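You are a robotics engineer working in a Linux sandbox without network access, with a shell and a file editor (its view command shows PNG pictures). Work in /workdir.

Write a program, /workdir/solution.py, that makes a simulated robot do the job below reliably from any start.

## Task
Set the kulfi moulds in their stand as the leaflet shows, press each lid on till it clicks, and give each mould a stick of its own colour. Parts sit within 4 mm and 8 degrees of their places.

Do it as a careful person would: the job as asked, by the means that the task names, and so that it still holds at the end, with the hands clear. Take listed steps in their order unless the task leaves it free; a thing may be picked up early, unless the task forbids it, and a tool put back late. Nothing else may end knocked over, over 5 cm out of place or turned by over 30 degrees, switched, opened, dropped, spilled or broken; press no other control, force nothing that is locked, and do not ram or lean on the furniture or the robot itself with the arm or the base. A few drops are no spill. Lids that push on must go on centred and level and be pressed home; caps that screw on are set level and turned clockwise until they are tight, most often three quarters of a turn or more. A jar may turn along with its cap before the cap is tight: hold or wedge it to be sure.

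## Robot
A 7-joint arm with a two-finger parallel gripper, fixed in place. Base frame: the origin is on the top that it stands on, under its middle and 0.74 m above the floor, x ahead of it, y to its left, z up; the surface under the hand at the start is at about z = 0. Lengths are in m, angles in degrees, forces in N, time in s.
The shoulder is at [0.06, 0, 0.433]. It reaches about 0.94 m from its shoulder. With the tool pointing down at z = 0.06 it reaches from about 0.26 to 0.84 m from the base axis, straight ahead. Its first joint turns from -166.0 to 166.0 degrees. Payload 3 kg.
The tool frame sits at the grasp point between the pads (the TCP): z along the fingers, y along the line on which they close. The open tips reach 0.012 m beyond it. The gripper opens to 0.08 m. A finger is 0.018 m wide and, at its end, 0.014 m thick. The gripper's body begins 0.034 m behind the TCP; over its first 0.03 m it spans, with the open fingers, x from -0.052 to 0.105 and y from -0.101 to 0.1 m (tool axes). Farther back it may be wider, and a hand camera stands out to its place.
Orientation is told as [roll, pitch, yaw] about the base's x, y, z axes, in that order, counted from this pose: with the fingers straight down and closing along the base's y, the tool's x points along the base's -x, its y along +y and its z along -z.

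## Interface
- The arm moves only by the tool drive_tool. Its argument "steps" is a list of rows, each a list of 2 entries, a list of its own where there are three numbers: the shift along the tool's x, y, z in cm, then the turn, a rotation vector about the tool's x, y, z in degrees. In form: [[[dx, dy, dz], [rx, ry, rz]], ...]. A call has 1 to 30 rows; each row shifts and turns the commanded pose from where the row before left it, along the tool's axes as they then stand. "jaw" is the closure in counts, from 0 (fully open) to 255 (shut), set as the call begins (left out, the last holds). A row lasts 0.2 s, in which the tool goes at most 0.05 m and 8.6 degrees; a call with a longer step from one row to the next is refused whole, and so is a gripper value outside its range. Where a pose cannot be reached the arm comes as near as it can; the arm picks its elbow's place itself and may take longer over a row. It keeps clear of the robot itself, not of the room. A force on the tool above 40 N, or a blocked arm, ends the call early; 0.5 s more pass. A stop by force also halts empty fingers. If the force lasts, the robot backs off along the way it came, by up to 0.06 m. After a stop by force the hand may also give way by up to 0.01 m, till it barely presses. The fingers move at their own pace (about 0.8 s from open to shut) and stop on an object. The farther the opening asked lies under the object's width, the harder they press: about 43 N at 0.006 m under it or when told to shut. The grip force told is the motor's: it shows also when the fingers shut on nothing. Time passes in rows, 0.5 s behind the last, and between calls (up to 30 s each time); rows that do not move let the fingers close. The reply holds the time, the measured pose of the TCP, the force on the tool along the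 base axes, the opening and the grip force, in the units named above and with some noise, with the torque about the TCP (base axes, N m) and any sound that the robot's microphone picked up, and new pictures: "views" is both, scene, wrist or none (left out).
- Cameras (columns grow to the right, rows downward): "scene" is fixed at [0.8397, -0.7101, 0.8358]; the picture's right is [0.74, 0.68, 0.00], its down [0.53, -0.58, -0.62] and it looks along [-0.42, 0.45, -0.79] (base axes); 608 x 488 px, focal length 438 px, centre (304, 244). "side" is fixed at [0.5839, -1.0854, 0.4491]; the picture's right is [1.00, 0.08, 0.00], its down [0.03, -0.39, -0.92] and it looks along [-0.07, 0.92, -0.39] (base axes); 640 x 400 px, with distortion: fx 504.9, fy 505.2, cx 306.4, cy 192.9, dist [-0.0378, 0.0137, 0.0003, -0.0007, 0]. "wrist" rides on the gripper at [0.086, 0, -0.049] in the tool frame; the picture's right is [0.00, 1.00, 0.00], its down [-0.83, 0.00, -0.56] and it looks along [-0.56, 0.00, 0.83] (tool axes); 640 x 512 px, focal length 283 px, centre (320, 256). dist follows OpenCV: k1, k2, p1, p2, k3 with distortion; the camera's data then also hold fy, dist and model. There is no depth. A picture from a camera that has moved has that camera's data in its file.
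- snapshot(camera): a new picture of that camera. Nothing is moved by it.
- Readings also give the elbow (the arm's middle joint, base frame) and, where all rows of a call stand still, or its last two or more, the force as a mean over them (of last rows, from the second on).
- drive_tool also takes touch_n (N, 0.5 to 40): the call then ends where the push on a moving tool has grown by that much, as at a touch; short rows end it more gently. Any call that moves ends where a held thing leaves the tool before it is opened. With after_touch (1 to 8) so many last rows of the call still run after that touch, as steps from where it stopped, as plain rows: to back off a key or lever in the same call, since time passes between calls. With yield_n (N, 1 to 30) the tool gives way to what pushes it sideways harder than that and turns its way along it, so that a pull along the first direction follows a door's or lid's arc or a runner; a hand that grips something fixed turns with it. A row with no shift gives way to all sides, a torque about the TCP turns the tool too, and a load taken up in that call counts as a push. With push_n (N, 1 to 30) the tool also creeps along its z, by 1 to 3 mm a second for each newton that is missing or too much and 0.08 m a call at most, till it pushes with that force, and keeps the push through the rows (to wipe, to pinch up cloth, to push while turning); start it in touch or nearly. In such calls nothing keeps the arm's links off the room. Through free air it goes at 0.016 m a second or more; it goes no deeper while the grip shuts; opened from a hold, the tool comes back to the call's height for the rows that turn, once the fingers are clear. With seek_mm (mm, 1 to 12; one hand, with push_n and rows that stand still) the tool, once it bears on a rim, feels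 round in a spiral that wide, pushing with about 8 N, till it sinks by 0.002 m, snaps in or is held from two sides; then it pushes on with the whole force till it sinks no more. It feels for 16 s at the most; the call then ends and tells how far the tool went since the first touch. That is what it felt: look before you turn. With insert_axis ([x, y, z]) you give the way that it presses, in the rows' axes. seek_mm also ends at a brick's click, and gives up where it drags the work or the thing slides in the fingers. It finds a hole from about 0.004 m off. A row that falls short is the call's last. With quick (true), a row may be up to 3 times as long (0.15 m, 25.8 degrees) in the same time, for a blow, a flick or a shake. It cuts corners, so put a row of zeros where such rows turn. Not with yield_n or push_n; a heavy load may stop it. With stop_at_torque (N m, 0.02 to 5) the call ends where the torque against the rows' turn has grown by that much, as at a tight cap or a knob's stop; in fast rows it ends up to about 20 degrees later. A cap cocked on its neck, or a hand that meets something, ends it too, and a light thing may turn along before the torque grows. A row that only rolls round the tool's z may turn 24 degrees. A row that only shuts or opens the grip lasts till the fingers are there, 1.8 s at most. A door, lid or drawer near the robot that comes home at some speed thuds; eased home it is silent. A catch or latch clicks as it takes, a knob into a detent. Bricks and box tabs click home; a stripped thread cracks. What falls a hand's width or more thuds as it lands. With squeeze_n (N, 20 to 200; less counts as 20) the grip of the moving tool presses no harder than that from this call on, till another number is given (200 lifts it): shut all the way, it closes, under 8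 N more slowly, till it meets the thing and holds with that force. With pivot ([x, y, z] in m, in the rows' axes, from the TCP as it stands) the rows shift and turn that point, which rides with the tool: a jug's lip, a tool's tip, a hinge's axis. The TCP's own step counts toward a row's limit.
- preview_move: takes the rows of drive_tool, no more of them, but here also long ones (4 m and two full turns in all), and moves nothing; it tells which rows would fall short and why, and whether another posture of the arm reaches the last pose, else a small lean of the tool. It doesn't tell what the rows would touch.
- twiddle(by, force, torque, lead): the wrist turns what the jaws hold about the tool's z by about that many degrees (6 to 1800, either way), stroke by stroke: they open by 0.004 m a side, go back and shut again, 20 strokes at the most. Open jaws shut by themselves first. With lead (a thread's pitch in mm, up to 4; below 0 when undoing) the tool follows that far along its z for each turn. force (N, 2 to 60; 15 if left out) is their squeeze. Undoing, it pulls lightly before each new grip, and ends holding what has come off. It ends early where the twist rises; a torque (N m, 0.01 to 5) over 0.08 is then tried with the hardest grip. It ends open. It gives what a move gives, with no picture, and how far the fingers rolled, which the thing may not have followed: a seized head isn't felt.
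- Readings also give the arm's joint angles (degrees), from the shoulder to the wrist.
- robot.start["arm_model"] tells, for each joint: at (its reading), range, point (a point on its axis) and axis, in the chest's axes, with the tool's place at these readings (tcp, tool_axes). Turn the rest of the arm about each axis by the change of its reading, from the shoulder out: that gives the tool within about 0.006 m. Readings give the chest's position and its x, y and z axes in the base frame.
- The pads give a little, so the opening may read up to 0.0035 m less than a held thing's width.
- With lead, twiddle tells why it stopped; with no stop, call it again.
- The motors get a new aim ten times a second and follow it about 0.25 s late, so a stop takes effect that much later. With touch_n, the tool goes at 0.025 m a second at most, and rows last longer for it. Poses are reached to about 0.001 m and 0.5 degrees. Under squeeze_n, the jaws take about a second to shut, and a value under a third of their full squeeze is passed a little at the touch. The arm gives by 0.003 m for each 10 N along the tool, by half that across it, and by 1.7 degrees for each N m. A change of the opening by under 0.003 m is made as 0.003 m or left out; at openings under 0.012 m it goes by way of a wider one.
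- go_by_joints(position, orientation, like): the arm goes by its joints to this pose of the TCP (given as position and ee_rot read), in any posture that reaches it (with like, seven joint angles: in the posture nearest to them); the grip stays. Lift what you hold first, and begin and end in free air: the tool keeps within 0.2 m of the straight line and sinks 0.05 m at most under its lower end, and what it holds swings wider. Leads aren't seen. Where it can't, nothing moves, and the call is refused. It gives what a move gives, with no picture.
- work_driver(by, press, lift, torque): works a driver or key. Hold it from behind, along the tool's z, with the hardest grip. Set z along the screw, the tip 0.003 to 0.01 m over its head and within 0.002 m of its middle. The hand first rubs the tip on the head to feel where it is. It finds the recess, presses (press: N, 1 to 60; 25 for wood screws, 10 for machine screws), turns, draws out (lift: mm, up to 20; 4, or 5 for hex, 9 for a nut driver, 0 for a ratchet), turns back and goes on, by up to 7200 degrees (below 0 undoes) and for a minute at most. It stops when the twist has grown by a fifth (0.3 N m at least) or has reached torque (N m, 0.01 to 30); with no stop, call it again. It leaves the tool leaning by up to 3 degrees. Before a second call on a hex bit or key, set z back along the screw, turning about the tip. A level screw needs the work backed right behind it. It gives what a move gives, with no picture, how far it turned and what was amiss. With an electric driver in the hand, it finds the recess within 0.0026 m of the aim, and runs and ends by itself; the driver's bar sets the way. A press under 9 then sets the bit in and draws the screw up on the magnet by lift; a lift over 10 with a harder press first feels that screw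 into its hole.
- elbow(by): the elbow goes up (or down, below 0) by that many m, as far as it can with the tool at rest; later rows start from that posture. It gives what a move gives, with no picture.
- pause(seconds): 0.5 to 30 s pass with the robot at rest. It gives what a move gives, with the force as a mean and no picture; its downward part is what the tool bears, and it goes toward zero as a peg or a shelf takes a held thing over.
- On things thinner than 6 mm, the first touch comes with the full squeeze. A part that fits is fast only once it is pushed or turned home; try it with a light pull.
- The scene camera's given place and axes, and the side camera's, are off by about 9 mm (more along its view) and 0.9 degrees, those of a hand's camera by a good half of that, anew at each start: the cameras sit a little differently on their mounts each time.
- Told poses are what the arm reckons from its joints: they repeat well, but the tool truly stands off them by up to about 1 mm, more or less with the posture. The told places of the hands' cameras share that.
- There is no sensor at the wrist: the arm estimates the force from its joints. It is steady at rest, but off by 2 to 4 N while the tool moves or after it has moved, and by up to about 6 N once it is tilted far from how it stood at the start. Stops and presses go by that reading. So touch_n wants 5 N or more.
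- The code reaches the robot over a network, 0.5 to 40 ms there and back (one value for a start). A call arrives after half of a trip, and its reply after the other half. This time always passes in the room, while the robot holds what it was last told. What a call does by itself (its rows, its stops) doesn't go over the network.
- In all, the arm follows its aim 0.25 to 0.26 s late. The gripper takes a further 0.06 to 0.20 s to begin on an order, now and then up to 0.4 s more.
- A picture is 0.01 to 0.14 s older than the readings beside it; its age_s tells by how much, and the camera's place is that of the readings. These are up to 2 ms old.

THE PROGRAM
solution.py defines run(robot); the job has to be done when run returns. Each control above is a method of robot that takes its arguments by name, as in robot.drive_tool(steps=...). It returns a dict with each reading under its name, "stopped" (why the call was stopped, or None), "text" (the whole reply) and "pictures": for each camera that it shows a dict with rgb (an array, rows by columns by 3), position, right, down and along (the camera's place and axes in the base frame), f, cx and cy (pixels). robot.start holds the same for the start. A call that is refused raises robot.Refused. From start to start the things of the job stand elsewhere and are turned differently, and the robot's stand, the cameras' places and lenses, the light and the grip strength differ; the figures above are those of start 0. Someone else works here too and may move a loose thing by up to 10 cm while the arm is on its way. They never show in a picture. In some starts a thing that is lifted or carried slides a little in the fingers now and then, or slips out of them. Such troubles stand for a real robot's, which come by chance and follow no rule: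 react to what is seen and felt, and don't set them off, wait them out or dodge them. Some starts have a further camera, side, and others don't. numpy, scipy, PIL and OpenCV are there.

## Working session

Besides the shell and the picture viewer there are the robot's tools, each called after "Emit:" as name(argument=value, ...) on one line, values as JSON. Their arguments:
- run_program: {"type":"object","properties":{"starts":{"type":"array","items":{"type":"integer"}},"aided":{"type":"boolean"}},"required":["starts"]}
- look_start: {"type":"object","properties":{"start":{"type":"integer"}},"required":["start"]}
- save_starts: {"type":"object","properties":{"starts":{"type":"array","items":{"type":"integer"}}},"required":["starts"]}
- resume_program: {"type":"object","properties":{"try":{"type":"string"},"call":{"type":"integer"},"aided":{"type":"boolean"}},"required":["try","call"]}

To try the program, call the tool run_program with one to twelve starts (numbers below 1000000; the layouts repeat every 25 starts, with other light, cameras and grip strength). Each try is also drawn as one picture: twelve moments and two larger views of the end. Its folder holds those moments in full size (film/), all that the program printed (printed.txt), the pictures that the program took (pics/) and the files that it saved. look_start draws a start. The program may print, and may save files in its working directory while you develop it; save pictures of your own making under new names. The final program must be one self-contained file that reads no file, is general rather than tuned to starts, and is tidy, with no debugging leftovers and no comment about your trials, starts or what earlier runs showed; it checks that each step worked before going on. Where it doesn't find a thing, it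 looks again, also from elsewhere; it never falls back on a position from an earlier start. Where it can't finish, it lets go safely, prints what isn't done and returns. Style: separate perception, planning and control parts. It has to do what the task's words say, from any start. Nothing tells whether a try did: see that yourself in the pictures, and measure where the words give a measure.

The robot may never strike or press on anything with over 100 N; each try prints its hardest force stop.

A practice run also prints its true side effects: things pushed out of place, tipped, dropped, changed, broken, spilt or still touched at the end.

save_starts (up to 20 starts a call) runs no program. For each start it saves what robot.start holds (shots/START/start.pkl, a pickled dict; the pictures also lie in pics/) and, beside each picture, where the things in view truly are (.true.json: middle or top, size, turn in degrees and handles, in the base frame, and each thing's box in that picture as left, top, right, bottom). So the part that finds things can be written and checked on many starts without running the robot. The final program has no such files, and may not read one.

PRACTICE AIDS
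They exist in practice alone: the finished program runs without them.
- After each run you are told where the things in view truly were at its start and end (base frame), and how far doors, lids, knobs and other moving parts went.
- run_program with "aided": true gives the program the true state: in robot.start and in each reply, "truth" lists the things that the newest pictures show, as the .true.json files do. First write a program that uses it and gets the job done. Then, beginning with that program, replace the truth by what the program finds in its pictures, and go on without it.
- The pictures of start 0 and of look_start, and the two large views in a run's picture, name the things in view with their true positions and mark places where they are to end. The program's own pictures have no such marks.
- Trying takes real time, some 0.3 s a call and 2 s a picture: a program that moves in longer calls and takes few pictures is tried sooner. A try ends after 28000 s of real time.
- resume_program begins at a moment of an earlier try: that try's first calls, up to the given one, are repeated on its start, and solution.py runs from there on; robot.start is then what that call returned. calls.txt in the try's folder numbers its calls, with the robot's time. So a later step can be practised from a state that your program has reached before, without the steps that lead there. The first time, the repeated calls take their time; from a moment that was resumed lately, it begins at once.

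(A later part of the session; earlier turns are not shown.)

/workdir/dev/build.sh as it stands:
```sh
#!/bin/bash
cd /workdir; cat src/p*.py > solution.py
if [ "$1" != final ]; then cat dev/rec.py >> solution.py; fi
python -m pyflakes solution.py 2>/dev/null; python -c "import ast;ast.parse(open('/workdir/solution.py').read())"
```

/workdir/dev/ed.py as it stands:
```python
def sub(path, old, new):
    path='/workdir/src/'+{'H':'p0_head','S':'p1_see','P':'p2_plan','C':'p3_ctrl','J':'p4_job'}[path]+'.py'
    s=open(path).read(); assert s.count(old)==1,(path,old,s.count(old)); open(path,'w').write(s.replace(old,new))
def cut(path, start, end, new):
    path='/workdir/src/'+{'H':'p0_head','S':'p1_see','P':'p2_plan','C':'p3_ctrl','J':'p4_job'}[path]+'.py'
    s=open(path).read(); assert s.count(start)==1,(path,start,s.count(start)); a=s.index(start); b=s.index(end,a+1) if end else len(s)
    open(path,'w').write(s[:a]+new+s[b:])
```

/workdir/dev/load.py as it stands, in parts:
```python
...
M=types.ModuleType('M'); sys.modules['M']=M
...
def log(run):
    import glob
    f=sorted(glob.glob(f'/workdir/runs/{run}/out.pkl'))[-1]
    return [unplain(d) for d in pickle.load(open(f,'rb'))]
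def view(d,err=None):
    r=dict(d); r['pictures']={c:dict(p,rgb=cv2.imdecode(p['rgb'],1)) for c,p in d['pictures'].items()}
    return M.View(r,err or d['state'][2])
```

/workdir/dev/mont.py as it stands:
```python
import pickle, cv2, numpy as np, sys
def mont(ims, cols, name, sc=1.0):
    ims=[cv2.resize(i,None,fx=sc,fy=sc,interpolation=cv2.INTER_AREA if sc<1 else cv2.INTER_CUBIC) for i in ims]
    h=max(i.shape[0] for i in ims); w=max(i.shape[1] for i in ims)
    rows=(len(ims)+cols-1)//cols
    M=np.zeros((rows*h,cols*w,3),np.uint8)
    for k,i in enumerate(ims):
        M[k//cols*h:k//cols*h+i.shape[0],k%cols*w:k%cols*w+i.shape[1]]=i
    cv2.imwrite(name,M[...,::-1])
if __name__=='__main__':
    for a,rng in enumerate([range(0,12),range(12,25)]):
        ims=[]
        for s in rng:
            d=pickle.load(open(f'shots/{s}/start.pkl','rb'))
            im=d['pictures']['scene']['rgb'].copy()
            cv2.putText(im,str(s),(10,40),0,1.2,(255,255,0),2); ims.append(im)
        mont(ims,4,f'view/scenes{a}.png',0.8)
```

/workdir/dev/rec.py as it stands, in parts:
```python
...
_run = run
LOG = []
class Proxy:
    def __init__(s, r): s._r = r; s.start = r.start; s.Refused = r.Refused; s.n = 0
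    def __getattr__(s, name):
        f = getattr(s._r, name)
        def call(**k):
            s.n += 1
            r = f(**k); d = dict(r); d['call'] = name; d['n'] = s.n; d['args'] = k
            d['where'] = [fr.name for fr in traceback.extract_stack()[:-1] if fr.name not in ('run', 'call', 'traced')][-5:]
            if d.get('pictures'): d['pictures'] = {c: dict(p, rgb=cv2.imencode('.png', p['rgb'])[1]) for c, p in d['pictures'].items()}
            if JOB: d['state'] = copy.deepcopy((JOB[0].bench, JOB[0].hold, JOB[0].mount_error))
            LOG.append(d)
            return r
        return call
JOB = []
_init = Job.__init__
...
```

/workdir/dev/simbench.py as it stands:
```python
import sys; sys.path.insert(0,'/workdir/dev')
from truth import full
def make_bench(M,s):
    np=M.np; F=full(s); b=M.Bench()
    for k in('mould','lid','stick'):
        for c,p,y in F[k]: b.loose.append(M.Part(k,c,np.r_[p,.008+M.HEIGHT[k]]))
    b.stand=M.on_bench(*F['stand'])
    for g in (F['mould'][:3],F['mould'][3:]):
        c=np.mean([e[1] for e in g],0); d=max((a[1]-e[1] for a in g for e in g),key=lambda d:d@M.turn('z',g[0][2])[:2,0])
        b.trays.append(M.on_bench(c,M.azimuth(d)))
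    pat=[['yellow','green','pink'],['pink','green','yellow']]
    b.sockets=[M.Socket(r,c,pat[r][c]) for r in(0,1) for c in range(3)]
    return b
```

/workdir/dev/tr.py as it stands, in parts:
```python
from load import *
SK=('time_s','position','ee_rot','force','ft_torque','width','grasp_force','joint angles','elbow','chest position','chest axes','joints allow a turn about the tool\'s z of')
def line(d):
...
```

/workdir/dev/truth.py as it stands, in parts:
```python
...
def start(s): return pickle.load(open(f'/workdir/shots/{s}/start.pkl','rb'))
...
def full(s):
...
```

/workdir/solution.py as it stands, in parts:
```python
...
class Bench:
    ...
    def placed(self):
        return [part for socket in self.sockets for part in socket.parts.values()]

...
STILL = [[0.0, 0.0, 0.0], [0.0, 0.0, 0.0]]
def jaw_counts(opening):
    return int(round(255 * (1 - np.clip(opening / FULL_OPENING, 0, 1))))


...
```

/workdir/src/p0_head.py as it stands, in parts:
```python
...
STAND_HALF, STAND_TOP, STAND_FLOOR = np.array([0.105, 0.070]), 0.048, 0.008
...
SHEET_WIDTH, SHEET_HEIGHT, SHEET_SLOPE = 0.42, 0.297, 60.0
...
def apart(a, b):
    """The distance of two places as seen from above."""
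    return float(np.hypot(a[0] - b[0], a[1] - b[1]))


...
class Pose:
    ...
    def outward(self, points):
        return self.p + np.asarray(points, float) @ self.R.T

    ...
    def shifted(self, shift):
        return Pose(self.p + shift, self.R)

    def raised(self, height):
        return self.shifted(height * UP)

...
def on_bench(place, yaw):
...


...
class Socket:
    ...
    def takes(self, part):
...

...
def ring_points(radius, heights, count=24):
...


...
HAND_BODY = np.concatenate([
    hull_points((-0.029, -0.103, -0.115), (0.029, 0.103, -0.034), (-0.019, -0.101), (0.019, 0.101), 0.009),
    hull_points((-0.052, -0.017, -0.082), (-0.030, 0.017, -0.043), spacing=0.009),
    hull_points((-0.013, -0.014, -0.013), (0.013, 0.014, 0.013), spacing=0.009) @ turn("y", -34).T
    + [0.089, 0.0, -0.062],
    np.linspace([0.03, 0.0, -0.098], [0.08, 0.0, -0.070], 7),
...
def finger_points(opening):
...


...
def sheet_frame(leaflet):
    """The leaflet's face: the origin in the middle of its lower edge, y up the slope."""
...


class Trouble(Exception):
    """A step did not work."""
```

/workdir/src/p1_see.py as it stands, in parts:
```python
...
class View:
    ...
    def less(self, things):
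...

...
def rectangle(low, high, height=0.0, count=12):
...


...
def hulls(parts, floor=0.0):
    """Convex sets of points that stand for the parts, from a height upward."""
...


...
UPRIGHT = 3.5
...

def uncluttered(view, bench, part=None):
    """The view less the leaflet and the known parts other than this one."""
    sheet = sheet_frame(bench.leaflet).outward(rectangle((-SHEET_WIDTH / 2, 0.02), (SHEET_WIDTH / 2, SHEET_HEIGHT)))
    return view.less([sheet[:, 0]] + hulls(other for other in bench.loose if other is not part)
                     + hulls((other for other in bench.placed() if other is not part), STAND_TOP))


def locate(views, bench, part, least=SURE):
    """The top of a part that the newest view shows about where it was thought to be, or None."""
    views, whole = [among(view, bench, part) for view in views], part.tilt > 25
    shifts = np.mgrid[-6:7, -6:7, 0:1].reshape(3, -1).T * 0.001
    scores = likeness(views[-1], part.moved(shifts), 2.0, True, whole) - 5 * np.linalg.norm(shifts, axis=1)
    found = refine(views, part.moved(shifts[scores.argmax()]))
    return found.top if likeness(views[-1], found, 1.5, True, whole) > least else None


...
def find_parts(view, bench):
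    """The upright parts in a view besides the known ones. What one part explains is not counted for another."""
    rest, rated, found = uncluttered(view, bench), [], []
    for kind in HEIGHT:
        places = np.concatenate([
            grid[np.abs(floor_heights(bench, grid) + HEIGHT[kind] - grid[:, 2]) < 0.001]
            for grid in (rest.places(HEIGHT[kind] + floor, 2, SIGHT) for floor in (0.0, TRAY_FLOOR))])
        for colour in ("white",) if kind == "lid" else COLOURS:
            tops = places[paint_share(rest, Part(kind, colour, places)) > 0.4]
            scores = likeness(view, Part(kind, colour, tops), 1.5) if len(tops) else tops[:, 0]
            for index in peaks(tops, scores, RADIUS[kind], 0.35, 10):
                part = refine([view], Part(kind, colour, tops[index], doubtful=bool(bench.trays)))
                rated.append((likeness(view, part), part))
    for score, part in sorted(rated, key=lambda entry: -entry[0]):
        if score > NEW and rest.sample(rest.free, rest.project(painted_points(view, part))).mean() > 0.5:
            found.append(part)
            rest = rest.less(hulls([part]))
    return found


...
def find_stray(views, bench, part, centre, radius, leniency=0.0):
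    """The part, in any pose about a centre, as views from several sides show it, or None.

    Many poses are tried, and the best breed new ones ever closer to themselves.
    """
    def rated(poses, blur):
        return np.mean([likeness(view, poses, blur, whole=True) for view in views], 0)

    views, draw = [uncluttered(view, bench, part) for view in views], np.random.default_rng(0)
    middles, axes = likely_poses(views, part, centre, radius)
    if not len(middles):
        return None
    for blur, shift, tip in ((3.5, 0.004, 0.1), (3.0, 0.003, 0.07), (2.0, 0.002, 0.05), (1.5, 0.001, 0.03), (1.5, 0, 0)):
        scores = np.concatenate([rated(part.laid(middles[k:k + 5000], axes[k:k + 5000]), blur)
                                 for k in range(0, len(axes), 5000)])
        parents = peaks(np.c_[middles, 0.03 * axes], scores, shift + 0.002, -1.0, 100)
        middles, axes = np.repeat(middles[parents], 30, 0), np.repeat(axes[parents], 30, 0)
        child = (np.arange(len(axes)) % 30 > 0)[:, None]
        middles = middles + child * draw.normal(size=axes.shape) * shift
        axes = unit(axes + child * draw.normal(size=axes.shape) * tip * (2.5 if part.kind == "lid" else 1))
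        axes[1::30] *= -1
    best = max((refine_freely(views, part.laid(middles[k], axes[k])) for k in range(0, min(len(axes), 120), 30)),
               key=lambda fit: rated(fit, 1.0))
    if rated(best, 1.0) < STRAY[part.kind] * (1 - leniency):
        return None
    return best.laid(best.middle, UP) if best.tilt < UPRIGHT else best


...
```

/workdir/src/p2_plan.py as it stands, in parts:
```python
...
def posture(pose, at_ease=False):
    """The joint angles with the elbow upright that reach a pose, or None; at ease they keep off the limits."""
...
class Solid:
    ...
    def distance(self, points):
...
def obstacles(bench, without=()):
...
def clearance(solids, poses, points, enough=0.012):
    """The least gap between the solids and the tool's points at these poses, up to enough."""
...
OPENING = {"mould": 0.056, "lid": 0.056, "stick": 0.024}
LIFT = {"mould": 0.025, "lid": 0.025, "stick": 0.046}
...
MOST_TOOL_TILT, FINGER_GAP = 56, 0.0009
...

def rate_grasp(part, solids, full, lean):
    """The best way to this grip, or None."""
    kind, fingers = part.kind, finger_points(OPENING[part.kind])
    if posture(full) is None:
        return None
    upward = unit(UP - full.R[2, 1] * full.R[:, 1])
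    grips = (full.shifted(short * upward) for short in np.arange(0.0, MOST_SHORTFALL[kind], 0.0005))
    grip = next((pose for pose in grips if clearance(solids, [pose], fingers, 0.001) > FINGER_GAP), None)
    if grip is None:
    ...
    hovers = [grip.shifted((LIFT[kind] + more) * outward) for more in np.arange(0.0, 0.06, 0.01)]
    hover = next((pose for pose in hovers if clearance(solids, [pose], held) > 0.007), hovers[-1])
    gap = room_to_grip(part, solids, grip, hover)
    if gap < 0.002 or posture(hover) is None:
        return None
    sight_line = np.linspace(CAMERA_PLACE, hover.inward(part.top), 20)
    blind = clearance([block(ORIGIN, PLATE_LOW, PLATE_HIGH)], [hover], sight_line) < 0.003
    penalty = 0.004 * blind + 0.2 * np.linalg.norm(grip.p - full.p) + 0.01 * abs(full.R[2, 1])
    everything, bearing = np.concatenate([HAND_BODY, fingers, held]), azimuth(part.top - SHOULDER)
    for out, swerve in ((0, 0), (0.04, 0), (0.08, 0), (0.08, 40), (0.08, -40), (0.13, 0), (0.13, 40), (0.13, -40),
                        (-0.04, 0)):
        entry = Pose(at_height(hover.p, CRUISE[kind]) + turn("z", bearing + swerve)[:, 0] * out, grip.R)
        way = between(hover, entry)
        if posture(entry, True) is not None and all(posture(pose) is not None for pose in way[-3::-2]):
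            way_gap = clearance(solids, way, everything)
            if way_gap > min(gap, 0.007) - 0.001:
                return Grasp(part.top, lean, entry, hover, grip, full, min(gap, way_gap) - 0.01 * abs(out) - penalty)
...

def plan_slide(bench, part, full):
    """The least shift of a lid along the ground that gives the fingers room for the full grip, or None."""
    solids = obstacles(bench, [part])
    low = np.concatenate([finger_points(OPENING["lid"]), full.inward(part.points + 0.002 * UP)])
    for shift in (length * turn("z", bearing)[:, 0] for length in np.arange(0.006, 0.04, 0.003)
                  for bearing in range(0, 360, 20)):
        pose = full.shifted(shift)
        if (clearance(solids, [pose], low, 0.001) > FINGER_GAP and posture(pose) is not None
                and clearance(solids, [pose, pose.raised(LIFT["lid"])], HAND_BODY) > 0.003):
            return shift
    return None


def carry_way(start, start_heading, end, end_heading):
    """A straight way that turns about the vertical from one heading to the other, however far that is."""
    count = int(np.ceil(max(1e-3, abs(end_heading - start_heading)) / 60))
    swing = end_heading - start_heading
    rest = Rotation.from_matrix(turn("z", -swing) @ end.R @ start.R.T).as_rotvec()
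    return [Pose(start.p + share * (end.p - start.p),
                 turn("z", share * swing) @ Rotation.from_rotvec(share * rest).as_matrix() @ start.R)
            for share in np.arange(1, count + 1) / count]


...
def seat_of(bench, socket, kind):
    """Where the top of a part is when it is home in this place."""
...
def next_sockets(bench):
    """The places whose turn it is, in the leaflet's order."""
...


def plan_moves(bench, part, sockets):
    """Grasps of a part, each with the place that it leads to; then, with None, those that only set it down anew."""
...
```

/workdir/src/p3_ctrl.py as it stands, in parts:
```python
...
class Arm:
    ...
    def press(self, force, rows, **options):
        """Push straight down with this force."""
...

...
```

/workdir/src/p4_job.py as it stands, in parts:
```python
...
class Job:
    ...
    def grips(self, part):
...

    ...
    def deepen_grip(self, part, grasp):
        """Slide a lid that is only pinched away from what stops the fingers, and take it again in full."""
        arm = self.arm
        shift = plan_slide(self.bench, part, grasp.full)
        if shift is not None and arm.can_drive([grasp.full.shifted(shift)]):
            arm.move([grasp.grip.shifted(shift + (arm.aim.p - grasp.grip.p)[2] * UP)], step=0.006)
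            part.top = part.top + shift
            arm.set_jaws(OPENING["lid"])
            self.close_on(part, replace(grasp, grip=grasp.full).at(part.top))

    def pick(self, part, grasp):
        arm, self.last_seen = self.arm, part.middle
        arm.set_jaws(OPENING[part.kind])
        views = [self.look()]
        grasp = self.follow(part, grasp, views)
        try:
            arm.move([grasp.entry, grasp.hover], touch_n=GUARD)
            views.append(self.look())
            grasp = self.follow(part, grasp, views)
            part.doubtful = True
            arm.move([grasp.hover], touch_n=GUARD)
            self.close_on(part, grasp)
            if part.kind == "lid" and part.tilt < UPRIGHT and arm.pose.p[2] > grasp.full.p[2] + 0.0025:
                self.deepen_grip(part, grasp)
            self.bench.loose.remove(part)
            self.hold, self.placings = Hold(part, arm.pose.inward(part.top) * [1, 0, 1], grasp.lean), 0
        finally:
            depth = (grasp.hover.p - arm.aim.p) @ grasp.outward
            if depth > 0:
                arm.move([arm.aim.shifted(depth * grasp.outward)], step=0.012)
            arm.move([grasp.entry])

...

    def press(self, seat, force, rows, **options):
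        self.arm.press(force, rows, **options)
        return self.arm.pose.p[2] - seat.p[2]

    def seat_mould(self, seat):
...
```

```bash
cd /workdir/dev && python - <<'E'
from ed import *
cut('S','def uncluttered','def locate','''def uncluttered(view, bench, parts):
    """The view less the leaflet and these parts."""
    sheet = sheet_frame(bench.leaflet).outward(rectangle((-SHEET_WIDTH / 2, 0.02), (SHEET_WIDTH / 2, SHEET_HEIGHT)))
    return view.less([sheet[:, 0]] + hulls(part for part in parts if part in bench.loose)
                     + hulls((part for part in parts if part not in bench.loose), STAND_TOP))


''')
sub('S',"uncluttered(view, bench), [], []","uncluttered(view, bench, bench.parts()), [], []")
sub('S',"    views, draw = [uncluttered(view, bench, part) for view in views], np.random.default_rng(0)\n","""    alike = [other for other in bench.parts() if other.colour == part.colour and not other.doubtful]
    views, draw = [uncluttered(view, bench, alike) for view in views], np.random.default_rng(0)
""")
sub('J','''    def press(self, seat, force, rows, **options):
''','''    def press(self, seat, force, rows, **options):
        if not self.grips(self.hold.part):
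            raise Trouble(f"the {self.hold.part} left the fingers")
''')
E
cat > plantest.py <<'E'
from load import *
from simbench import make_bench
for s in map(int,sys.argv[1:]):
    b=make_bench(M,s); t=time.time(); line=f'{s:2d}'
    b.leaflet=M.on_bench(b.stand.outward([0,.22,0]),b.stand.yaw)
    while True:
        waiting=M.next_sockets(b)
        if not waiting: break
        kind=waiting[0].due
        parts=sorted([p for p in b.loose if p.kind==kind],key=lambda p:abs(M.apart(p.top,M.SHOULDER)-.52))
        c=next(((p,so,g) for p in parts if any(w.takes(p) for w in waiting) for g,so in M.plan_moves(b,p,[w for w in waiting if w.takes(p)])),None)
        if c is None or c[1] is None: line+=f' NONE {kind} {[np.round(p.top,3) for p in parts]}'; break
        p,so,g=c; short=(g.grip.p-g.full.p)[2]; sl=''
        if short>.002:
            sh=M.plan_slide(b,p,g.full); sl='/NOSLIDE' if sh is None else '/s%.0f'%(1e3*np.linalg.norm(sh))
        if g.lean or sl: line+=f' {kind[0]}{M.apart(p.top,M.SHOULDER):.2f}:{g.lean}{sl}'
        b.loose.remove(p); p.top=M.seat_of(b,so,kind); so.parts[kind]=p
    print(line,'%.0fs'%(time.time()-t),flush=True)
E
(timeout 550 python plantest.py $(seq 0 12) > /tmp/a.txt 2>&1 &); timeout 550 python plantest.py $(seq 13 24); sleep 20; cat /tmp/a.txt
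```

```text
13 m0.25:4 m0.19:20 m0.85:28 l0.68:0/s15 l0.30:0/s18 l0.22:-4/NOSLIDE l0.83:24/s15 l0.15:-28/s9 s0.24:-16 s0.80:4 s0.87:36 10s
14 m0.26:4 m0.21:-28 m0.85:20 l0.68:0/s18 l0.29:0/s15 l0.22:-8/s15 l0.83:24/s15 l0.16:-32/NOSLIDE s0.80:4 s0.87:32 12s
15 m0.24:-20 m0.82:12 l0.65:0/NOSLIDE l0.32:0/NOSLIDE l0.25:-4/s21 l0.80:12/NOSLIDE l0.19:-28/s39 s0.85:20 12s
16 m0.26:4 m0.81:12 m0.22:-16 l0.64:0/NOSLIDE l0.28:0/s12 l0.80:8/s21 l0.21:-12/s15 l0.16:-32/NOSLIDE s0.83:12 12s
17 m0.23:20 m0.20:-12 l0.60:0/NOSLIDE l0.75:0/s39 l0.22:-4/s18 l0.17:-24/NOSLIDE l0.14:-40/s6 s0.27:-4 12s
18 m0.22:8 m0.85:24 l0.68:0/NOSLIDE l0.31:0/NOSLIDE l0.24:-4 l0.83:28/NOSLIDE l0.17:-24/NOSLIDE s0.79:4 s0.87:32 9s
19 m0.27:4 m0.22:-28 m0.84:24 l0.68:0/NOSLIDE l0.29:0/s15 l0.22:-4/s18 l0.83:28/NOSLIDE l0.16:-32/NOSLIDE s0.84:20 12s
20 m0.23:-8 m0.82:12 l0.65:0/NOSLIDE l0.29:0/s15 l0.81:12/s21 l0.22:-4/s15 l0.17:-28/NOSLIDE s0.84:16 12s
21 m0.24:12 m0.84:24 l0.67:0/s18 l0.32:0/s15 l0.25:-4 l0.83:24/s18 l0.19:-28/NOSLIDE s0.86:24 9s
22 m0.27:4 m0.22:-12 m0.83:16 l0.67:0/NOSLIDE l0.28:0/s15 l0.22:-8/s12 l0.83:24/s24 l0.16:-32/NOSLIDE s0.84:16 12s
23 m0.25:-16 m0.83:16 l0.66:0/s15 l0.30:0/s33 l0.24:-8/s18 l0.81:12/s39 l0.19:-32/NOSLIDE s0.86:24 11s
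24 m0.23:12 m0.84:20 l0.67:0/NOSLIDE l0.29:0/s15 l0.23:-4/s15 l0.82:20/s18 l0.17:-28/NOSLIDE s0.86:24 11s
 0 m0.20:-16 m0.85:24 l0.68:0/NOSLIDE l0.33:0/s21 l0.25:-4 l0.83:28/s18 l0.17:20/NOSLIDE s0.24:-12 s0.86:28 10s
 1 m0.24:-8 m0.83:16 l0.67:0/NOSLIDE l0.33:0/NOSLIDE l0.82:24/NOSLIDE l0.19:-12/s18 s0.85:20 8s
 2 m0.25:-4 m0.83:20 l0.66:0/NOSLIDE l0.34:0/NOSLIDE l0.82:20/NOSLIDE l0.20:-28/NOSLIDE s0.85:24 10s
 3 m0.23:12 m0.85:24 l0.69:0/NOSLIDE l0.31:0/s15 l0.24:-4 l0.85:-36/NOSLIDE l0.18:-28/NOSLIDE s0.87:28 10s
 4 m0.27:4 m0.21:-24 m0.84:20 l0.67:0/s15 l0.31:0/s18 l0.23:-4/s6 l0.81:16/s12 l0.16:-32/NOSLIDE s0.26:-4 s0.81:4 s0.87:32 10s
 5 m0.23:-12 m0.82:12 l0.65:0/NOSLIDE l0.29:0/s36 l0.81:12/NOSLIDE l0.22:-4 l0.17:-24/s9 s0.83:16 9s
 6 m0.25:-4 m0.83:16 l0.67:0/NOSLIDE l0.33:0/s36 l0.82:20/NOSLIDE l0.20:-12/NOSLIDE s0.85:20 7s
 7 m0.27:4 m0.21:12 m0.84:24 l0.67:0/s24 l0.31:0/s18 l0.23:-4 l0.81:16/s15 l0.16:20/s18 s0.26:-4 s0.80:4 s0.86:28 9s
 8 m0.23:-8 m0.84:20 l0.69:0/NOSLIDE l0.30:0/s15 l0.23:-4/s12 l0.84:-32/NOSLIDE l0.17:-36/NOSLIDE s0.85:20 10s
 9 m0.26:-4 m0.84:24 l0.68:0/NOSLIDE l0.34:0/s15 l0.83:24/s30 l0.21:12/NOSLIDE s0.86:24 8s
10 m0.25:-4 m0.84:16 l0.67:0/s30 l0.33:0/NOSLIDE l0.82:20/NOSLIDE l0.20:-28/NOSLIDE s0.86:24 9s
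11 m0.25:-8 m0.84:20 l0.67:0/NOSLIDE l0.29:0/s33 l0.23:-4 l0.82:20/NOSLIDE l0.18:-16/NOSLIDE s0.86:24 8s
12 m0.23:-8 m0.82:12 l0.65:0/NOSLIDE l0.29:0/s15 l0.80:12/s21 l0.22:-4/s15 l0.17:-28/NOSLIDE s0.84:20 11s
```

```bash
cd /workdir/dev && python - <<'E'
from ed import *
cut('P','def plan_slide','def carry_way','')
sub('P','def rate_grasp(','''def plan_slide(part, solids, full):
    """The least shift of a lid along the ground that gives the fingers room for the full grip, or None."""
    shifts = ring_points(np.arange(0.006, 0.03, 0.004), 0.0, 12)
    low = np.concatenate([full.outward(finger_points(OPENING["lid"])), part.points]) + shifts[:, None]
    near = [solid for solid in solids if solid.summit > low[..., 2].min() + 0.0005 and solid.distance(part.top) < 0.08]
    gaps = np.min([solid.distance(low).min(1) for solid in near] + [np.ones(len(shifts))], 0)
    for shift in shifts[gaps > FINGER_GAP]:
        pose = full.shifted(shift)
        if posture(pose) is not None and clearance(solids, [pose, pose.raised(LIFT["lid"])], HAND_BODY) > 0.003:
            return shift
    return None


def only_pinched(part, grip, full):
    return part.kind == "lid" and part.tilt < UPRIGHT and grip.p[2] > full.p[2] + 0.0022


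def rate_grasp(''')
sub('P','''    everything, bearing = np''','''    if only_pinched(part, grip, full):
        slide = plan_slide(part, solids, full)
        penalty += 0.005 if slide is None else 0.05 * np.linalg.norm(slide)
    everything, bearing = np''')
sub('J',"shift = plan_slide(self.bench, part, grasp.full)","shift = plan_slide(part, obstacles(self.bench, [part]), grasp.full)")
sub('J','''if part.kind == "lid" and part.tilt < UPRIGHT and arm.pose.p[2] > grasp.full.p[2] + 0.0025:''','''if only_pinched(part, arm.pose, grasp.full):''')
s=open('plantest.py').read().replace("M.plan_slide(b,p,g.full)","M.plan_slide(p,M.obstacles(b,[p]),g.full)"); open('plantest.py','w').write(s)
E
(timeout 550 python plantest.py $(seq 0 12) > /tmp/a.txt 2>&1 &); timeout 550 python plantest.py $(seq 13 24); sleep 20; cat /tmp/a.txt
```

```text
13 m0.25:4 m0.19:20 m0.85:28 l0.68:0/s14 l0.30:0/s10 l0.22:-8 l0.83:24/s14 l0.15:-28/s10 s0.24:-16 s0.80:4 s0.87:36 13s
14 m0.26:4 m0.21:-28 m0.85:20 l0.68:0/s14 l0.29:0/s10 l0.22:-8/s14 l0.83:24/s14 l0.16:-32/NOSLIDE s0.80:4 s0.87:32 15s
15 m0.24:-20 m0.82:12 l0.65:0/s14 l0.32:0/s14 l0.25:-4/s6 l0.80:12/s14 l0.19:-40/s26 s0.85:20 15s
16 m0.26:4 m0.81:12 m0.22:-16 l0.64:0/s14 l0.28:0/s10 l0.80:8/s22 l0.21:-12/s18 l0.16:-32/NOSLIDE s0.83:12 15s
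17 m0.23:20 m0.20:-12 l0.60:0/s14 l0.75:0/s10 l0.22:-4/s10 l0.17:-28 l0.14:-40/s6 s0.27:-4 16s
18 m0.22:8 m0.85:24 l0.68:0/s14 l0.31:0/s10 l0.24:-4 l0.83:28/s18 l0.17:-24/s10 s0.79:4 s0.87:32 12s
19 m0.27:4 m0.22:-28 m0.84:24 l0.68:0/s10 l0.29:0/s10 l0.22:-4/s18 l0.83:28/NOSLIDE l0.16:-32/NOSLIDE s0.84:20 17s
20 m0.23:-8 m0.82:12 l0.65:0/s18 l0.29:0/s10 l0.81:12/s22 l0.22:-4/s14 l0.17:-28/NOSLIDE s0.84:16 15s
21 m0.24:12 m0.84:24 l0.67:0/s10 l0.32:0/s14 l0.25:-4 l0.83:24/s18 l0.19:-40/s22 s0.86:24 15s
22 m0.27:4 m0.22:-12 m0.83:16 l0.67:0/s10 l0.28:0/s10 l0.22:-8/s10 l0.83:28/s18 l0.16:-32/NOSLIDE s0.84:16 15s
23 m0.25:-16 m0.83:16 l0.66:0/s18 l0.30:0/s14 l0.24:-8/s18 l0.81:12/s22 l0.19:-32/NOSLIDE s0.86:24 15s
24 m0.23:12 m0.84:20 l0.67:0/s10 l0.29:0/s10 l0.23:-4/s18 l0.82:20/s18 l0.17:-28/NOSLIDE s0.86:24 15s
 0 m0.20:-16 m0.85:24 l0.68:0/s10 l0.33:0/s18 l0.25:-4 l0.83:28/s18 l0.17:-28/s10 s0.24:-12 s0.86:28 12s
 1 m0.24:-8 m0.83:16 l0.67:0/s10 l0.33:0/s18 l0.82:24/s22 l0.19:-12/s14 s0.85:20 10s
 2 m0.25:-4 m0.83:20 l0.66:0/s10 l0.34:0/s10 l0.82:20/s14 l0.20:-32/s22 s0.85:24 13s
 3 m0.23:12 m0.85:24 l0.69:0/s10 l0.31:0/s10 l0.24:-4 l0.85:-36/NOSLIDE l0.18:-40/s22 s0.87:28 14s
 4 m0.27:4 m0.21:-24 m0.84:20 l0.67:0/s10 l0.31:0/s10 l0.23:-4 l0.81:16/s10 l0.16:-40/s26 s0.26:-4 s0.81:4 s0.87:32 15s
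 5 m0.23:-12 m0.82:12 l0.65:0/s10 l0.29:0/s14 l0.81:16/s14 l0.22:-4 l0.17:-24/s10 s0.83:16 12s
 6 m0.25:-4 m0.83:16 l0.67:-4/s18 l0.33:0/s18 l0.82:20/s22 l0.20:-12/s14 s0.85:20 14s
 7 m0.27:4 m0.21:12 m0.84:24 l0.67:0/s22 l0.31:0/s14 l0.23:-4 l0.81:16/s18 l0.16:-28/s10 s0.26:-4 s0.80:4 s0.86:28 13s
 8 m0.23:-8 m0.84:20 l0.69:0/s10 l0.30:0/s10 l0.23:-4/s14 l0.84:-32/NOSLIDE l0.17:-36/NOSLIDE s0.85:20 15s
 9 m0.26:-4 m0.84:24 l0.68:0/s14 l0.34:0/s10 l0.83:28/s18 l0.21:12/NOSLIDE s0.86:24 13s
10 m0.25:-4 m0.84:16 l0.67:0/s14 l0.33:0/s22 l0.82:20/s14 l0.20:-32/s26 s0.86:24 13s
11 m0.25:-8 m0.84:20 l0.67:0/s14 l0.29:0/s10 l0.23:-4 l0.82:20/s22 l0.18:-16/s10 s0.86:24 12s
12 m0.23:-8 m0.82:12 l0.65:0/s14 l0.29:0/s10 l0.80:12/s22 l0.22:-4/s14 l0.17:-28/NOSLIDE s0.84:20 15s
```

```bash
cd /workdir/dev && python - <<'E'
from ed import *
sub('P',"penalty += 0.005 if slide is None","penalty += 0.003 if slide is None")
s=open('rec.py').read()
s=s.replace("""            r = f(**k); d = dict(r)""","""            r = s.inject(f, k) if name == 'drive_tool' else f(**k)
            d = dict(r)""")
s=s.replace("""    def __getattr__(s, name):""","""    def inject(s, f, k):
        # practice of the recovery: let a carried part fall
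        job = JOB[0]; where = [fr.name for fr in traceback.extract_stack()]
        if not hasattr(s, 'rng') or s.rng is None: s.rng = np.random.default_rng(int(s.start['pictures']['wrist']['rgb'].sum()))
        if job.hold is None or len(k['steps']) < 4 or 'touch_n' in k or not ({'pick', 'carry_over'} & set(where)): return f(**k)
        part = job.hold.part; n = len(job.bench.placed())
        if n in s.done or s.rng.random() > DROP.get(part.kind, 0): return f(**k)
        s.done.add(n); cut = int(s.rng.integers(1, len(k['steps']) - 1))
        f(steps=k['steps'][:cut]); f(steps=k['steps'][cut:cut + 3], jaw=jaw_counts(job.arm.width + .008))
        r = dict(f(steps=[STILL], jaw=255)); r['stopped'] = 'INJECTED drop'; print('drop', s.n, part, np.round(r['position'], 2))
        return r
    def __getattr__(s, name):""").replace("s.n = 0","s.n = 0; s.rng = None; s.done = set()").replace("LOG = []","LOG = []\nDROP = {}")
s=s.replace("JOB = []","""def print(*a, _p=print): _p(*([LOG[-1]['n']] if LOG and 'n' in LOG[-1] else []), *a)
JOB = []""")
open('rec.py','w').write(s)
s=open('build.sh').read().replace('python -m pyflakes','if [ -n "$DROP" ]; then echo "DROP = $DROP" >> solution.py; fi\npython -m pyflakes')
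open('build.sh','w').write(s)
E
cd .. && dev/build.sh && grep -n "DROP" solution.py
```

```text
1984:DROP = {}
1993:        if n in s.done or s.rng.random() > DROP.get(part.kind, 0): return f(**k)
```

Emit:
run_program(starts=[200,214,203])

```text
start 200: the program ran to its end; ended at 795 s after 489 calls; force stops 0; side effects: none; picture: runs/017_start200/film.png
truly, at the start (base frame, m): kulfi stand middle [0.474, -0.279, 0.024], turned -41.0 degrees; yellow kulfi mould middle [0.323, -0.066, 0.046], turned -38.0 degrees; yellow kulfi stick middle [0.423, -0.065, 0.06], turned -38.0 degrees; green kulfi mould middle [0.385, -0.114, 0.046], turned -38.0 degrees; green kulfi stick middle [0.3, 0.031, 0.06], turned -38.0 degrees; pink kulfi mould middle [0.262, -0.018, 0.046], turned -38.0 degrees; pink kulfi stick middle [0.36, -0.018, 0.06], turned -38.0 degrees; pink kulfi mould middle [0.689, -0.444, 0.046], turned -50.0 degrees; pink kulfi stick middle [0.786, -0.465, 0.06], turned -50.0 degrees; green kulfi mould middle [0.739, -0.504, 0.046], turned -50.0 degrees; green kulfi stick middle [0.686, -0.344, 0.06], turned -50.0 degrees; yellow kulfi mould middle [0.639, -0.384, 0.046], turned -50.0 degrees; yellow kulfi stick middle [0.737, -0.404, 0.06], turned -50.0 degrees; mould lid middle [0.219, -0.074, 0.016], turned -38.0 degrees; mould lid middle [0.28, -0.122, 0.016], turned -38.0 degrees; mould lid middle [0.342, -0.169, 0.016], turned -38.0 degrees
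truly, at the end (base frame, m): kulfi stand middle [0.474, -0.279, 0.024], turned -41.0 degrees; yellow kulfi mould middle [0.503, -0.35, 0.046], turned -42.0 degrees; yellow kulfi stick middle [0.445, -0.21, 0.082], turned -34.0 degrees; green kulfi mould middle [0.496, -0.254, 0.046], turned -68.0 degrees; green kulfi stick middle [0.452, -0.304, 0.082], turned 16.0 degrees; pink kulfi mould middle [0.4, -0.261, 0.046], turned -51.0 degrees; pink kulfi stick middle [0.548, -0.298, 0.082], turned -35.0 degrees; pink kulfi mould middle [0.548, -0.297, 0.046], turned -63.0 degrees; pink kulfi stick middle [0.401, -0.261, 0.082], turned 77.0 degrees; green kulfi mould middle [0.452, -0.305, 0.046], turned 79.0 degrees; green kulfi stick middle [0.496, -0.255, 0.082], turned -53.0 degrees; yellow kulfi mould middle [0.445, -0.21, 0.046], turned -45.0 degrees; yellow kulfi stick middle [0.504, -0.35, 0.082], turned -48.0 degrees; mould lid middle [0.503, -0.35, 0.082], turned -51.0 degrees; mould lid middle [0.4, -0.261, 0.082], turned -66.0 degrees; mould lid middle [0.496, -0.254, 0.082], turned -38.0 degrees
489 Done.
cpu 69

start 214: the program ran to its end; ended at 814 s after 490 calls; force stops 0; side effects: none; picture: runs/017_start214/film.png
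truly, at the start (base frame, m): kulfi stand middle [0.53, 0.138, 0.024], turned -5.0 degrees; yellow kulfi mould middle [0.256, 0.172, 0.046], turned -4.0 degrees; yellow kulfi stick middle [0.338, 0.229, 0.06], turned -4.0 degrees; green kulfi mould middle [0.333, 0.167, 0.046], turned -4.0 degrees; green kulfi stick middle [0.182, 0.24, 0.06], turned -4.0 degrees; pink kulfi mould middle [0.178, 0.178, 0.046], turned -4.0 degrees; pink kulfi stick middle [0.26, 0.233, 0.06], turned -4.0 degrees; pink kulfi mould middle [0.812, 0.183, 0.046], turned -8.0 degrees; pink kulfi stick middle [0.898, 0.233, 0.06], turned -8.0 degrees; green kulfi mould middle [0.889, 0.173, 0.046], turned -8.0 degrees; green kulfi stick middle [0.743, 0.255, 0.06], turned -8.0 degrees; yellow kulfi mould middle [0.735, 0.194, 0.046], turned -8.0 degrees; yellow kulfi stick middle [0.82, 0.245, 0.06], turned -8.0 degrees; mould lid middle [0.173, 0.108, 0.016], turned -4.0 degrees; mould lid middle [0.251, 0.103, 0.016], turned -4.0 degrees; mould lid middle [0.329, 0.097, 0.016], turned -4.0 degrees
truly, at the end (base frame, m): kulfi stand middle [0.53, 0.138, 0.024], turned -5.0 degrees; yellow kulfi mould middle [0.594, 0.098, 0.046], turned -125.0 degrees; yellow kulfi stick middle [0.466, 0.178, 0.082], turned -1.0 degrees; green kulfi mould middle [0.534, 0.172, 0.046], turned -24.0 degrees; green kulfi stick middle [0.526, 0.106, 0.082], turned -3.0 degrees; pink kulfi mould middle [0.459, 0.11, 0.046], turned 56.0 degrees; pink kulfi stick middle [0.601, 0.166, 0.082], turned -8.0 degrees; pink kulfi mould middle [0.601, 0.166, 0.046], turned -35.0 degrees; pink kulfi stick middle [0.459, 0.111, 0.082], turned 101.0 degrees; green kulfi mould middle [0.527, 0.105, 0.046], turned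 121.0 degrees; green kulfi stick middle [0.534, 0.172, 0.082], turned -6.0 degrees; yellow kulfi mould middle [0.466, 0.178, 0.046], turned -11.0 degrees; yellow kulfi stick middle [0.594, 0.098, 0.082], turned -5.0 degrees; mould lid middle [0.594, 0.098, 0.082], turned 21.0 degrees; mould lid middle [0.459, 0.11, 0.082], turned -7.0 degrees; mould lid middle [0.601, 0.166, 0.082], turned -29.0 degrees
490 Done.
cpu 70

start 203: the program ran to its end; ended at 686 s after 437 calls; force stops 0; side effects: none; picture: runs/017_start203/film.png
truly, at the start (base frame, m): kulfi stand middle [0.523, 0.186, 0.024], turned 4.0 degrees; yellow kulfi mould middle [0.27, 0.191, 0.046], turned 0.0 degrees; yellow kulfi stick middle [0.348, 0.253, 0.06], turned 0.0 degrees; green kulfi mould middle [0.348, 0.191, 0.046], turned 0.0 degrees; green kulfi stick middle [0.192, 0.253, 0.06], turned 0.0 degrees; pink kulfi mould middle [0.192, 0.191, 0.046], turned 0.0 degrees; pink kulfi stick middle [0.27, 0.252, 0.06], turned 0.0 degrees; pink kulfi mould middle [0.814, 0.186, 0.046], turned 4.0 degrees; pink kulfi stick middle [0.888, 0.252, 0.06], turned 4.0 degrees; green kulfi mould middle [0.892, 0.192, 0.046], turned 4.0 degrees; green kulfi stick middle [0.732, 0.243, 0.06], turned 4.0 degrees; yellow kulfi mould middle [0.736, 0.181, 0.046], turned 4.0 degrees; yellow kulfi stick middle [0.81, 0.248, 0.06], turned 4.0 degrees; mould lid middle [0.192, 0.121, 0.016], turned 0.0 degrees; mould lid middle [0.27, 0.121, 0.016], turned 0.0 degrees; mould lid middle [0.348, 0.121, 0.016], turned 0.0 degrees
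truly, at the end (base frame, m): kulfi stand middle [0.523, 0.186, 0.024], turned 4.0 degrees; yellow kulfi mould middle [0.593, 0.156, 0.046], turned 3.0 degrees; yellow kulfi stick middle [0.453, 0.216, 0.082], turned -3.0 degrees; green kulfi mould middle [0.521, 0.22, 0.046], turned 1.0 degrees; green kulfi stick middle [0.193, 0.253, 0.06], turned 7.0 degrees; pink kulfi mould middle [0.457, 0.147, 0.046], turned -16.0 degrees; pink kulfi stick middle [0.589, 0.225, 0.082], turned 0.0 degrees; pink kulfi mould middle [0.589, 0.225, 0.046], turned -27.0 degrees; pink kulfi stick middle [0.888, 0.253, 0.06], turned 4.0 degrees; green kulfi mould middle [0.525, 0.152, 0.046], turned 132.0 degrees; green kulfi stick middle [0.522, 0.22, 0.082], turned -1.0 degrees; yellow kulfi mould middle [0.453, 0.216, 0.046], turned 7.0 degrees; yellow kulfi stick middle [0.809, 0.249, 0.06], turned 4.0 degrees; mould lid middle [0.593, 0.156, 0.082], turned 32.0 degrees; mould lid middle [0.457, 0.147, 0.082], turned -14.0 degrees; mould lid middle [0.521, 0.22, 0.082], turned -18.0 degrees
409 Looking again: a move fell short: stopped in row 4: the held thing left the tool; the commanded pose is now the measured one
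412 Looking again: a move fell short: out of reach
415 Looking again: a move fell short: out of reach
418 Looking again: a move fell short: out of reach
421 Looking again: a move fell short: out of reach
424 Looking again: a move fell short: out of reach
427 Looking again: a move fell short: out of reach
430 Looking again: a move fell short: out of reach
433 Looking again: a move fell short: out of reach
436 Looking again: a move fell short: out of reach
437 Not done: no stick in the front left place; no stick in the front middle place; no stick in the front right place
cpu 62
```

```bash
cd /workdir/dev && cat tr.py && python tr.py 017_start203 398 420 && python - <<'E'
from load import *
L=log('017_start203')
for n in (409,410,411,412): print(n,L[n-1]['joint angles'],L[n-1]['text'][:400].replace('\n',' | '))
E
```

```text
from load import *
SK=('time_s','position','ee_rot','force','ft_torque','width','grasp_force','joint angles','elbow','chest position','chest axes','joints allow a turn about the tool\'s z of')
def line(d):
    a={k:v for k,v in d['args'].items() if k not in('steps','insert_axis','position','orientation','like')}
    extra=[l[:150] for l in d['text'].split('\n') if l.split(':')[0] not in SK and 'picture' not in l and 'wrist' not in l] if d['call']!='preview_move' else d.get('would fall short','')
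    h=d.get('state',[0,None])[1]
    return f"{d['n']} {'/'.join(w for w in d['where'] if w not in('work','step','drive','move','picture','<genexpr>'))} {len(d['args'].get('steps',[]))} {a or ''} {d.get('position','')} {d.get('ee_rot','')} F{d.get('force','')} w{d.get('width','')} {extra or ''}"+(f" H{np.round(h.top*1000,1)}/{h.lean:.1f}" if h else '')
if __name__=='__main__':
    L=log(sys.argv[1]); a,b=int(sys.argv[2]),int(sys.argv[3])
    for d in L[:-1]:
        if a<=d['n']<=b: print(line(d))
398 choose_move/fly_to 5  [0.522, 0.2204, 0.3201] [0.4, 0.5, 35.5] F[-0.1, 0.4, 0.1] w0.0244 
399 <module>/choose_move/fly_to 0  [0.2287, 0.3258, 0.3199] [-0.1, -0.2, 82.6] F[-0.9, 0.8, -0.4] w0.0244 
400 <module>/choose_move/can_drive 5    F w 
401 choose_move 2  [0.2287, 0.3253, 0.2504] [0.0, 0.0, 82.4] F[-0.6, 0.8, -0.2] w0.0244 
402 <module>/pick/set_jaws 1 {'jaw': 178} [0.2288, 0.3254, 0.25] [0.0, 0.0, 82.5] F[-0.4, 1.0, -0.7] w0.0244 ['mean force: [-0.46, 0.9, -0.66]']
403 pick/look 1 {'views': 'wrist'} [0.2288, 0.3254, 0.25] [0.0, 0.0, 82.5] F[-0.5, 0.9, -0.6] w0.0244 ['mean force: [-0.43, 0.91, -0.69]']
404 pick 5 {'touch_n': 8} [0.1938, 0.2539, 0.1462] [0.0, 0.0, 82.5] F[-0.3, 1.3, -0.9] w0.0244 
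405 pick/look 1 {'views': 'wrist'} [0.194, 0.254, 0.1463] [0.0, 0.0, 82.5] F[-0.2, 1.3, -0.9] w0.0244 ['mean force: [-0.31, 1.26, -0.85]']
406 pick 1 {'touch_n': 8} [0.194, 0.2539, 0.1463] [0.0, 0.0, 82.5] F[-0.3, 1.2, -0.9] w0.0244 
407 pick/close_on/descend 13 {'touch_n': 6} [0.1932, 0.2539, 0.1002] [0.0, 0.0, 82.5] F[-1.3, -0.5, -1.3] w0.0244 
408 pick/close_on/set_jaws 1 {'jaw': 255, 'squeeze_n': 30} [0.1931, 0.2539, 0.1002] [0.0, 0.0, 82.5] F[-1.2, -0.4, -1.3] w0.0122 ['mean force: [-1.18, -0.44, -1.28]']
409 pick 4  [0.1934, 0.2536, 0.145] [-0.1, -0.2, 82.5] F[-0.4, 1.8, -1.2] w0.0 ['stopped in row 4: the held thing left the tool; the commanded pose is now the measured one'] H[  0.1  -0.  -11.8]/0.0
410 <module>/reorient/rise 3  [0.1933, 0.2536, 0.1598] [-0.2, -0.3, 82.4] F[-1.4, 0.8, 0.5] w0.0 ['out of reach, approached as far as the arm can: row 1 (row 1: joint 4 at its end (1 is at the shoulder); short by 0.02 m and 0.0 degrees)'] H[  0.1  -0.  -11.8]/0.0
411 _run_code/<module>/reorient/set_jaws 1 {'jaw': 0} [0.1933, 0.2536, 0.1597] [-0.2, -0.3, 82.4] F[-1.4, 0.8, 0.5] w0.0795 ['mean force: [-1.43, 0.74, 0.5]']
412 inspect_stand/look_at/fly_to 5  [0.1936, 0.2548, 0.1618] [-0.2, -0.3, 82.4] F[0.0, 0.6, -0.3] w0.0795 ['out of reach, approached as far as the arm can: row 1 (row 1: joint 4 at its end (1 is at the shoulder); short by 0.031 m and 0.0 degrees)']
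413 <module>/reorient/rise 3  [0.1935, 0.2548, 0.1617] [-0.2, -0.3, 82.4] F[-0.1, 0.7, -0.3] w0.0795 ['out of reach, approached as far as the arm can: row 1 (row 1: joint 4 at its end (1 is at the shoulder); short by 0.029 m and 0.0 degrees)']
414 _run_code/<module>/reorient/set_jaws 1 {'jaw': 0} [0.1936, 0.2548, 0.1617] [-0.2, -0.3, 82.4] F[-0.1, 0.7, -0.3] w0.0795 ['mean force: [-0.12, 0.67, -0.31]']
415 inspect_stand/look_at/fly_to 5  [0.1936, 0.2548, 0.1617] [-0.2, -0.3, 82.4] F[-0.2, 0.7, -0.3] w0.0795 ['out of reach, approached as far as the arm can: row 1 (row 1: joint 4 at its end (1 is at the shoulder); short by 0.034 m and 0.0 degrees)']
416 <module>/reorient/rise 3  [0.1936, 0.2548, 0.1617] [-0.2, -0.3, 82.4] F[-0.1, 0.7, -0.3] w0.0795 ['out of reach, approached as far as the arm can: row 1 (row 1: joint 4 at its end (1 is at the shoulder); short by 0.029 m and 0.0 degrees)']
417 _run_code/<module>/reorient/set_jaws 1 {'jaw': 0} [0.1936, 0.2548, 0.1617] [-0.2, -0.3, 82.4] F[-0.2, 0.7, -0.3] w0.0795 ['mean force: [-0.13, 0.68, -0.34]']
418 inspect_stand/look_at/fly_to 5  [0.1936, 0.2548, 0.1617] [-0.2, -0.3, 82.4] F[-0.1, 0.8, -0.4] w0.0795 ['out of reach, approached as far as the arm can: row 1 (row 1: joint 4 at its end (1 is at the shoulder); short by 0.034 m and 0.0 degrees)']
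419 <module>/reorient/rise 3  [0.1936, 0.2548, 0.1617] [-0.2, -0.3, 82.4] F[-0.1, 0.7, -0.3] w0.0795 ['out of reach, approached as far as the arm can: row 1 (row 1: joint 4 at its end (1 is at the shoulder); short by 0.029 m and 0.0 degrees)']
420 _run_code/<module>/reorient/set_jaws 1 {'jaw': 0} [0.1936, 0.2548, 0.1617] [-0.2, -0.3, 82.4] F[-0.1, 0.8, -0.4] w0.0795 ['mean force: [-0.12, 0.69, -0.34]']
409 [61.8, 6.9, -0.8, 173.8, -4.1, -0.9, -17.3] time_s: 664.8 | position: [0.1934, 0.2536, 0.145] | ee_rot: [-0.1, -0.2, 82.5] | force: [-0.4, 1.8, -1.2] | ft_torque: [-0.1, 0.04, -0.02] | width: 0.0 | grasp_force: 9.9 | joint angles: [61.8, 6.9, -0.8, 173.8, -4.1, -0.9, -17.3] | elbow: [0.1181, 0.1051, 0.737] | joints allow a turn about the tool's z of: [180.0, -240.0] | chest position: [0.0, -0.0001, 0.4331] | chest axes: [[1.0, 0.0, 0.0], [0.0, 1.0, 0.0], [0.0, 0
410 [26.6, 3.1, 27.7, 173.8, -25.8, 3.5, -2.4] time_s: 666.0 | position: [0.1933, 0.2536, 0.1598] | ee_rot: [-0.2, -0.3, 82.4] | force: [-1.4, 0.8, 0.5] | ft_torque: [-0.03, -0.1, -0.03] | width: 0.0 | grasp_force: 10.0 | joint angles: [26.6, 3.1, 27.7, 173.8, -25.8, 3.5, -2.4] | elbow: [0.1231, 0.0749, 0.745] | out of reach, approached as far as the arm can: row 1 (row 1: joint 4 at its end (1 is at the shoulder); short by 0.02 m and 0.0 degrees) | joints allow 
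411 [26.7, 3.2, 27.6, 173.8, -25.9, 3.5, -2.3] time_s: 667.3 | position: [0.1933, 0.2536, 0.1597] | ee_rot: [-0.2, -0.3, 82.4] | force: [-1.4, 0.8, 0.5] | mean force: [-1.43, 0.74, 0.5] | ft_torque: [-0.03, -0.12, -0.04] | width: 0.0795 | grasp_force: 0.1 | joint angles: [26.7, 3.2, 27.6, 173.8, -25.9, 3.5, -2.3] | elbow: [0.124, 0.075, 0.7449] | joints allow a turn about the tool's z of: [120.0, -30.0] | chest position: [0.0, -0.0001, 0.4331] | chest axes: [[1.0, 0.
412 [16.8, 2.9, 37.5, 173.6, -26.1, 4.2, -2.1] time_s: 668.2 | position: [0.1936, 0.2548, 0.1618] | ee_rot: [-0.2, -0.3, 82.4] | force: [0.0, 0.6, -0.3] | ft_torque: [-0.01, 0.05, -0.03] | width: 0.0795 | grasp_force: 0.0 | joint angles: [16.8, 2.9, 37.5, 173.6, -26.1, 4.2, -2.1] | elbow: [0.1232, 0.072, 0.7448] | out of reach, approached as far as the arm can: row 1 (row 1: joint 4 at its end (1 is at the shoulder); short by 0.031 m and 0.0 degrees) | joints all
```

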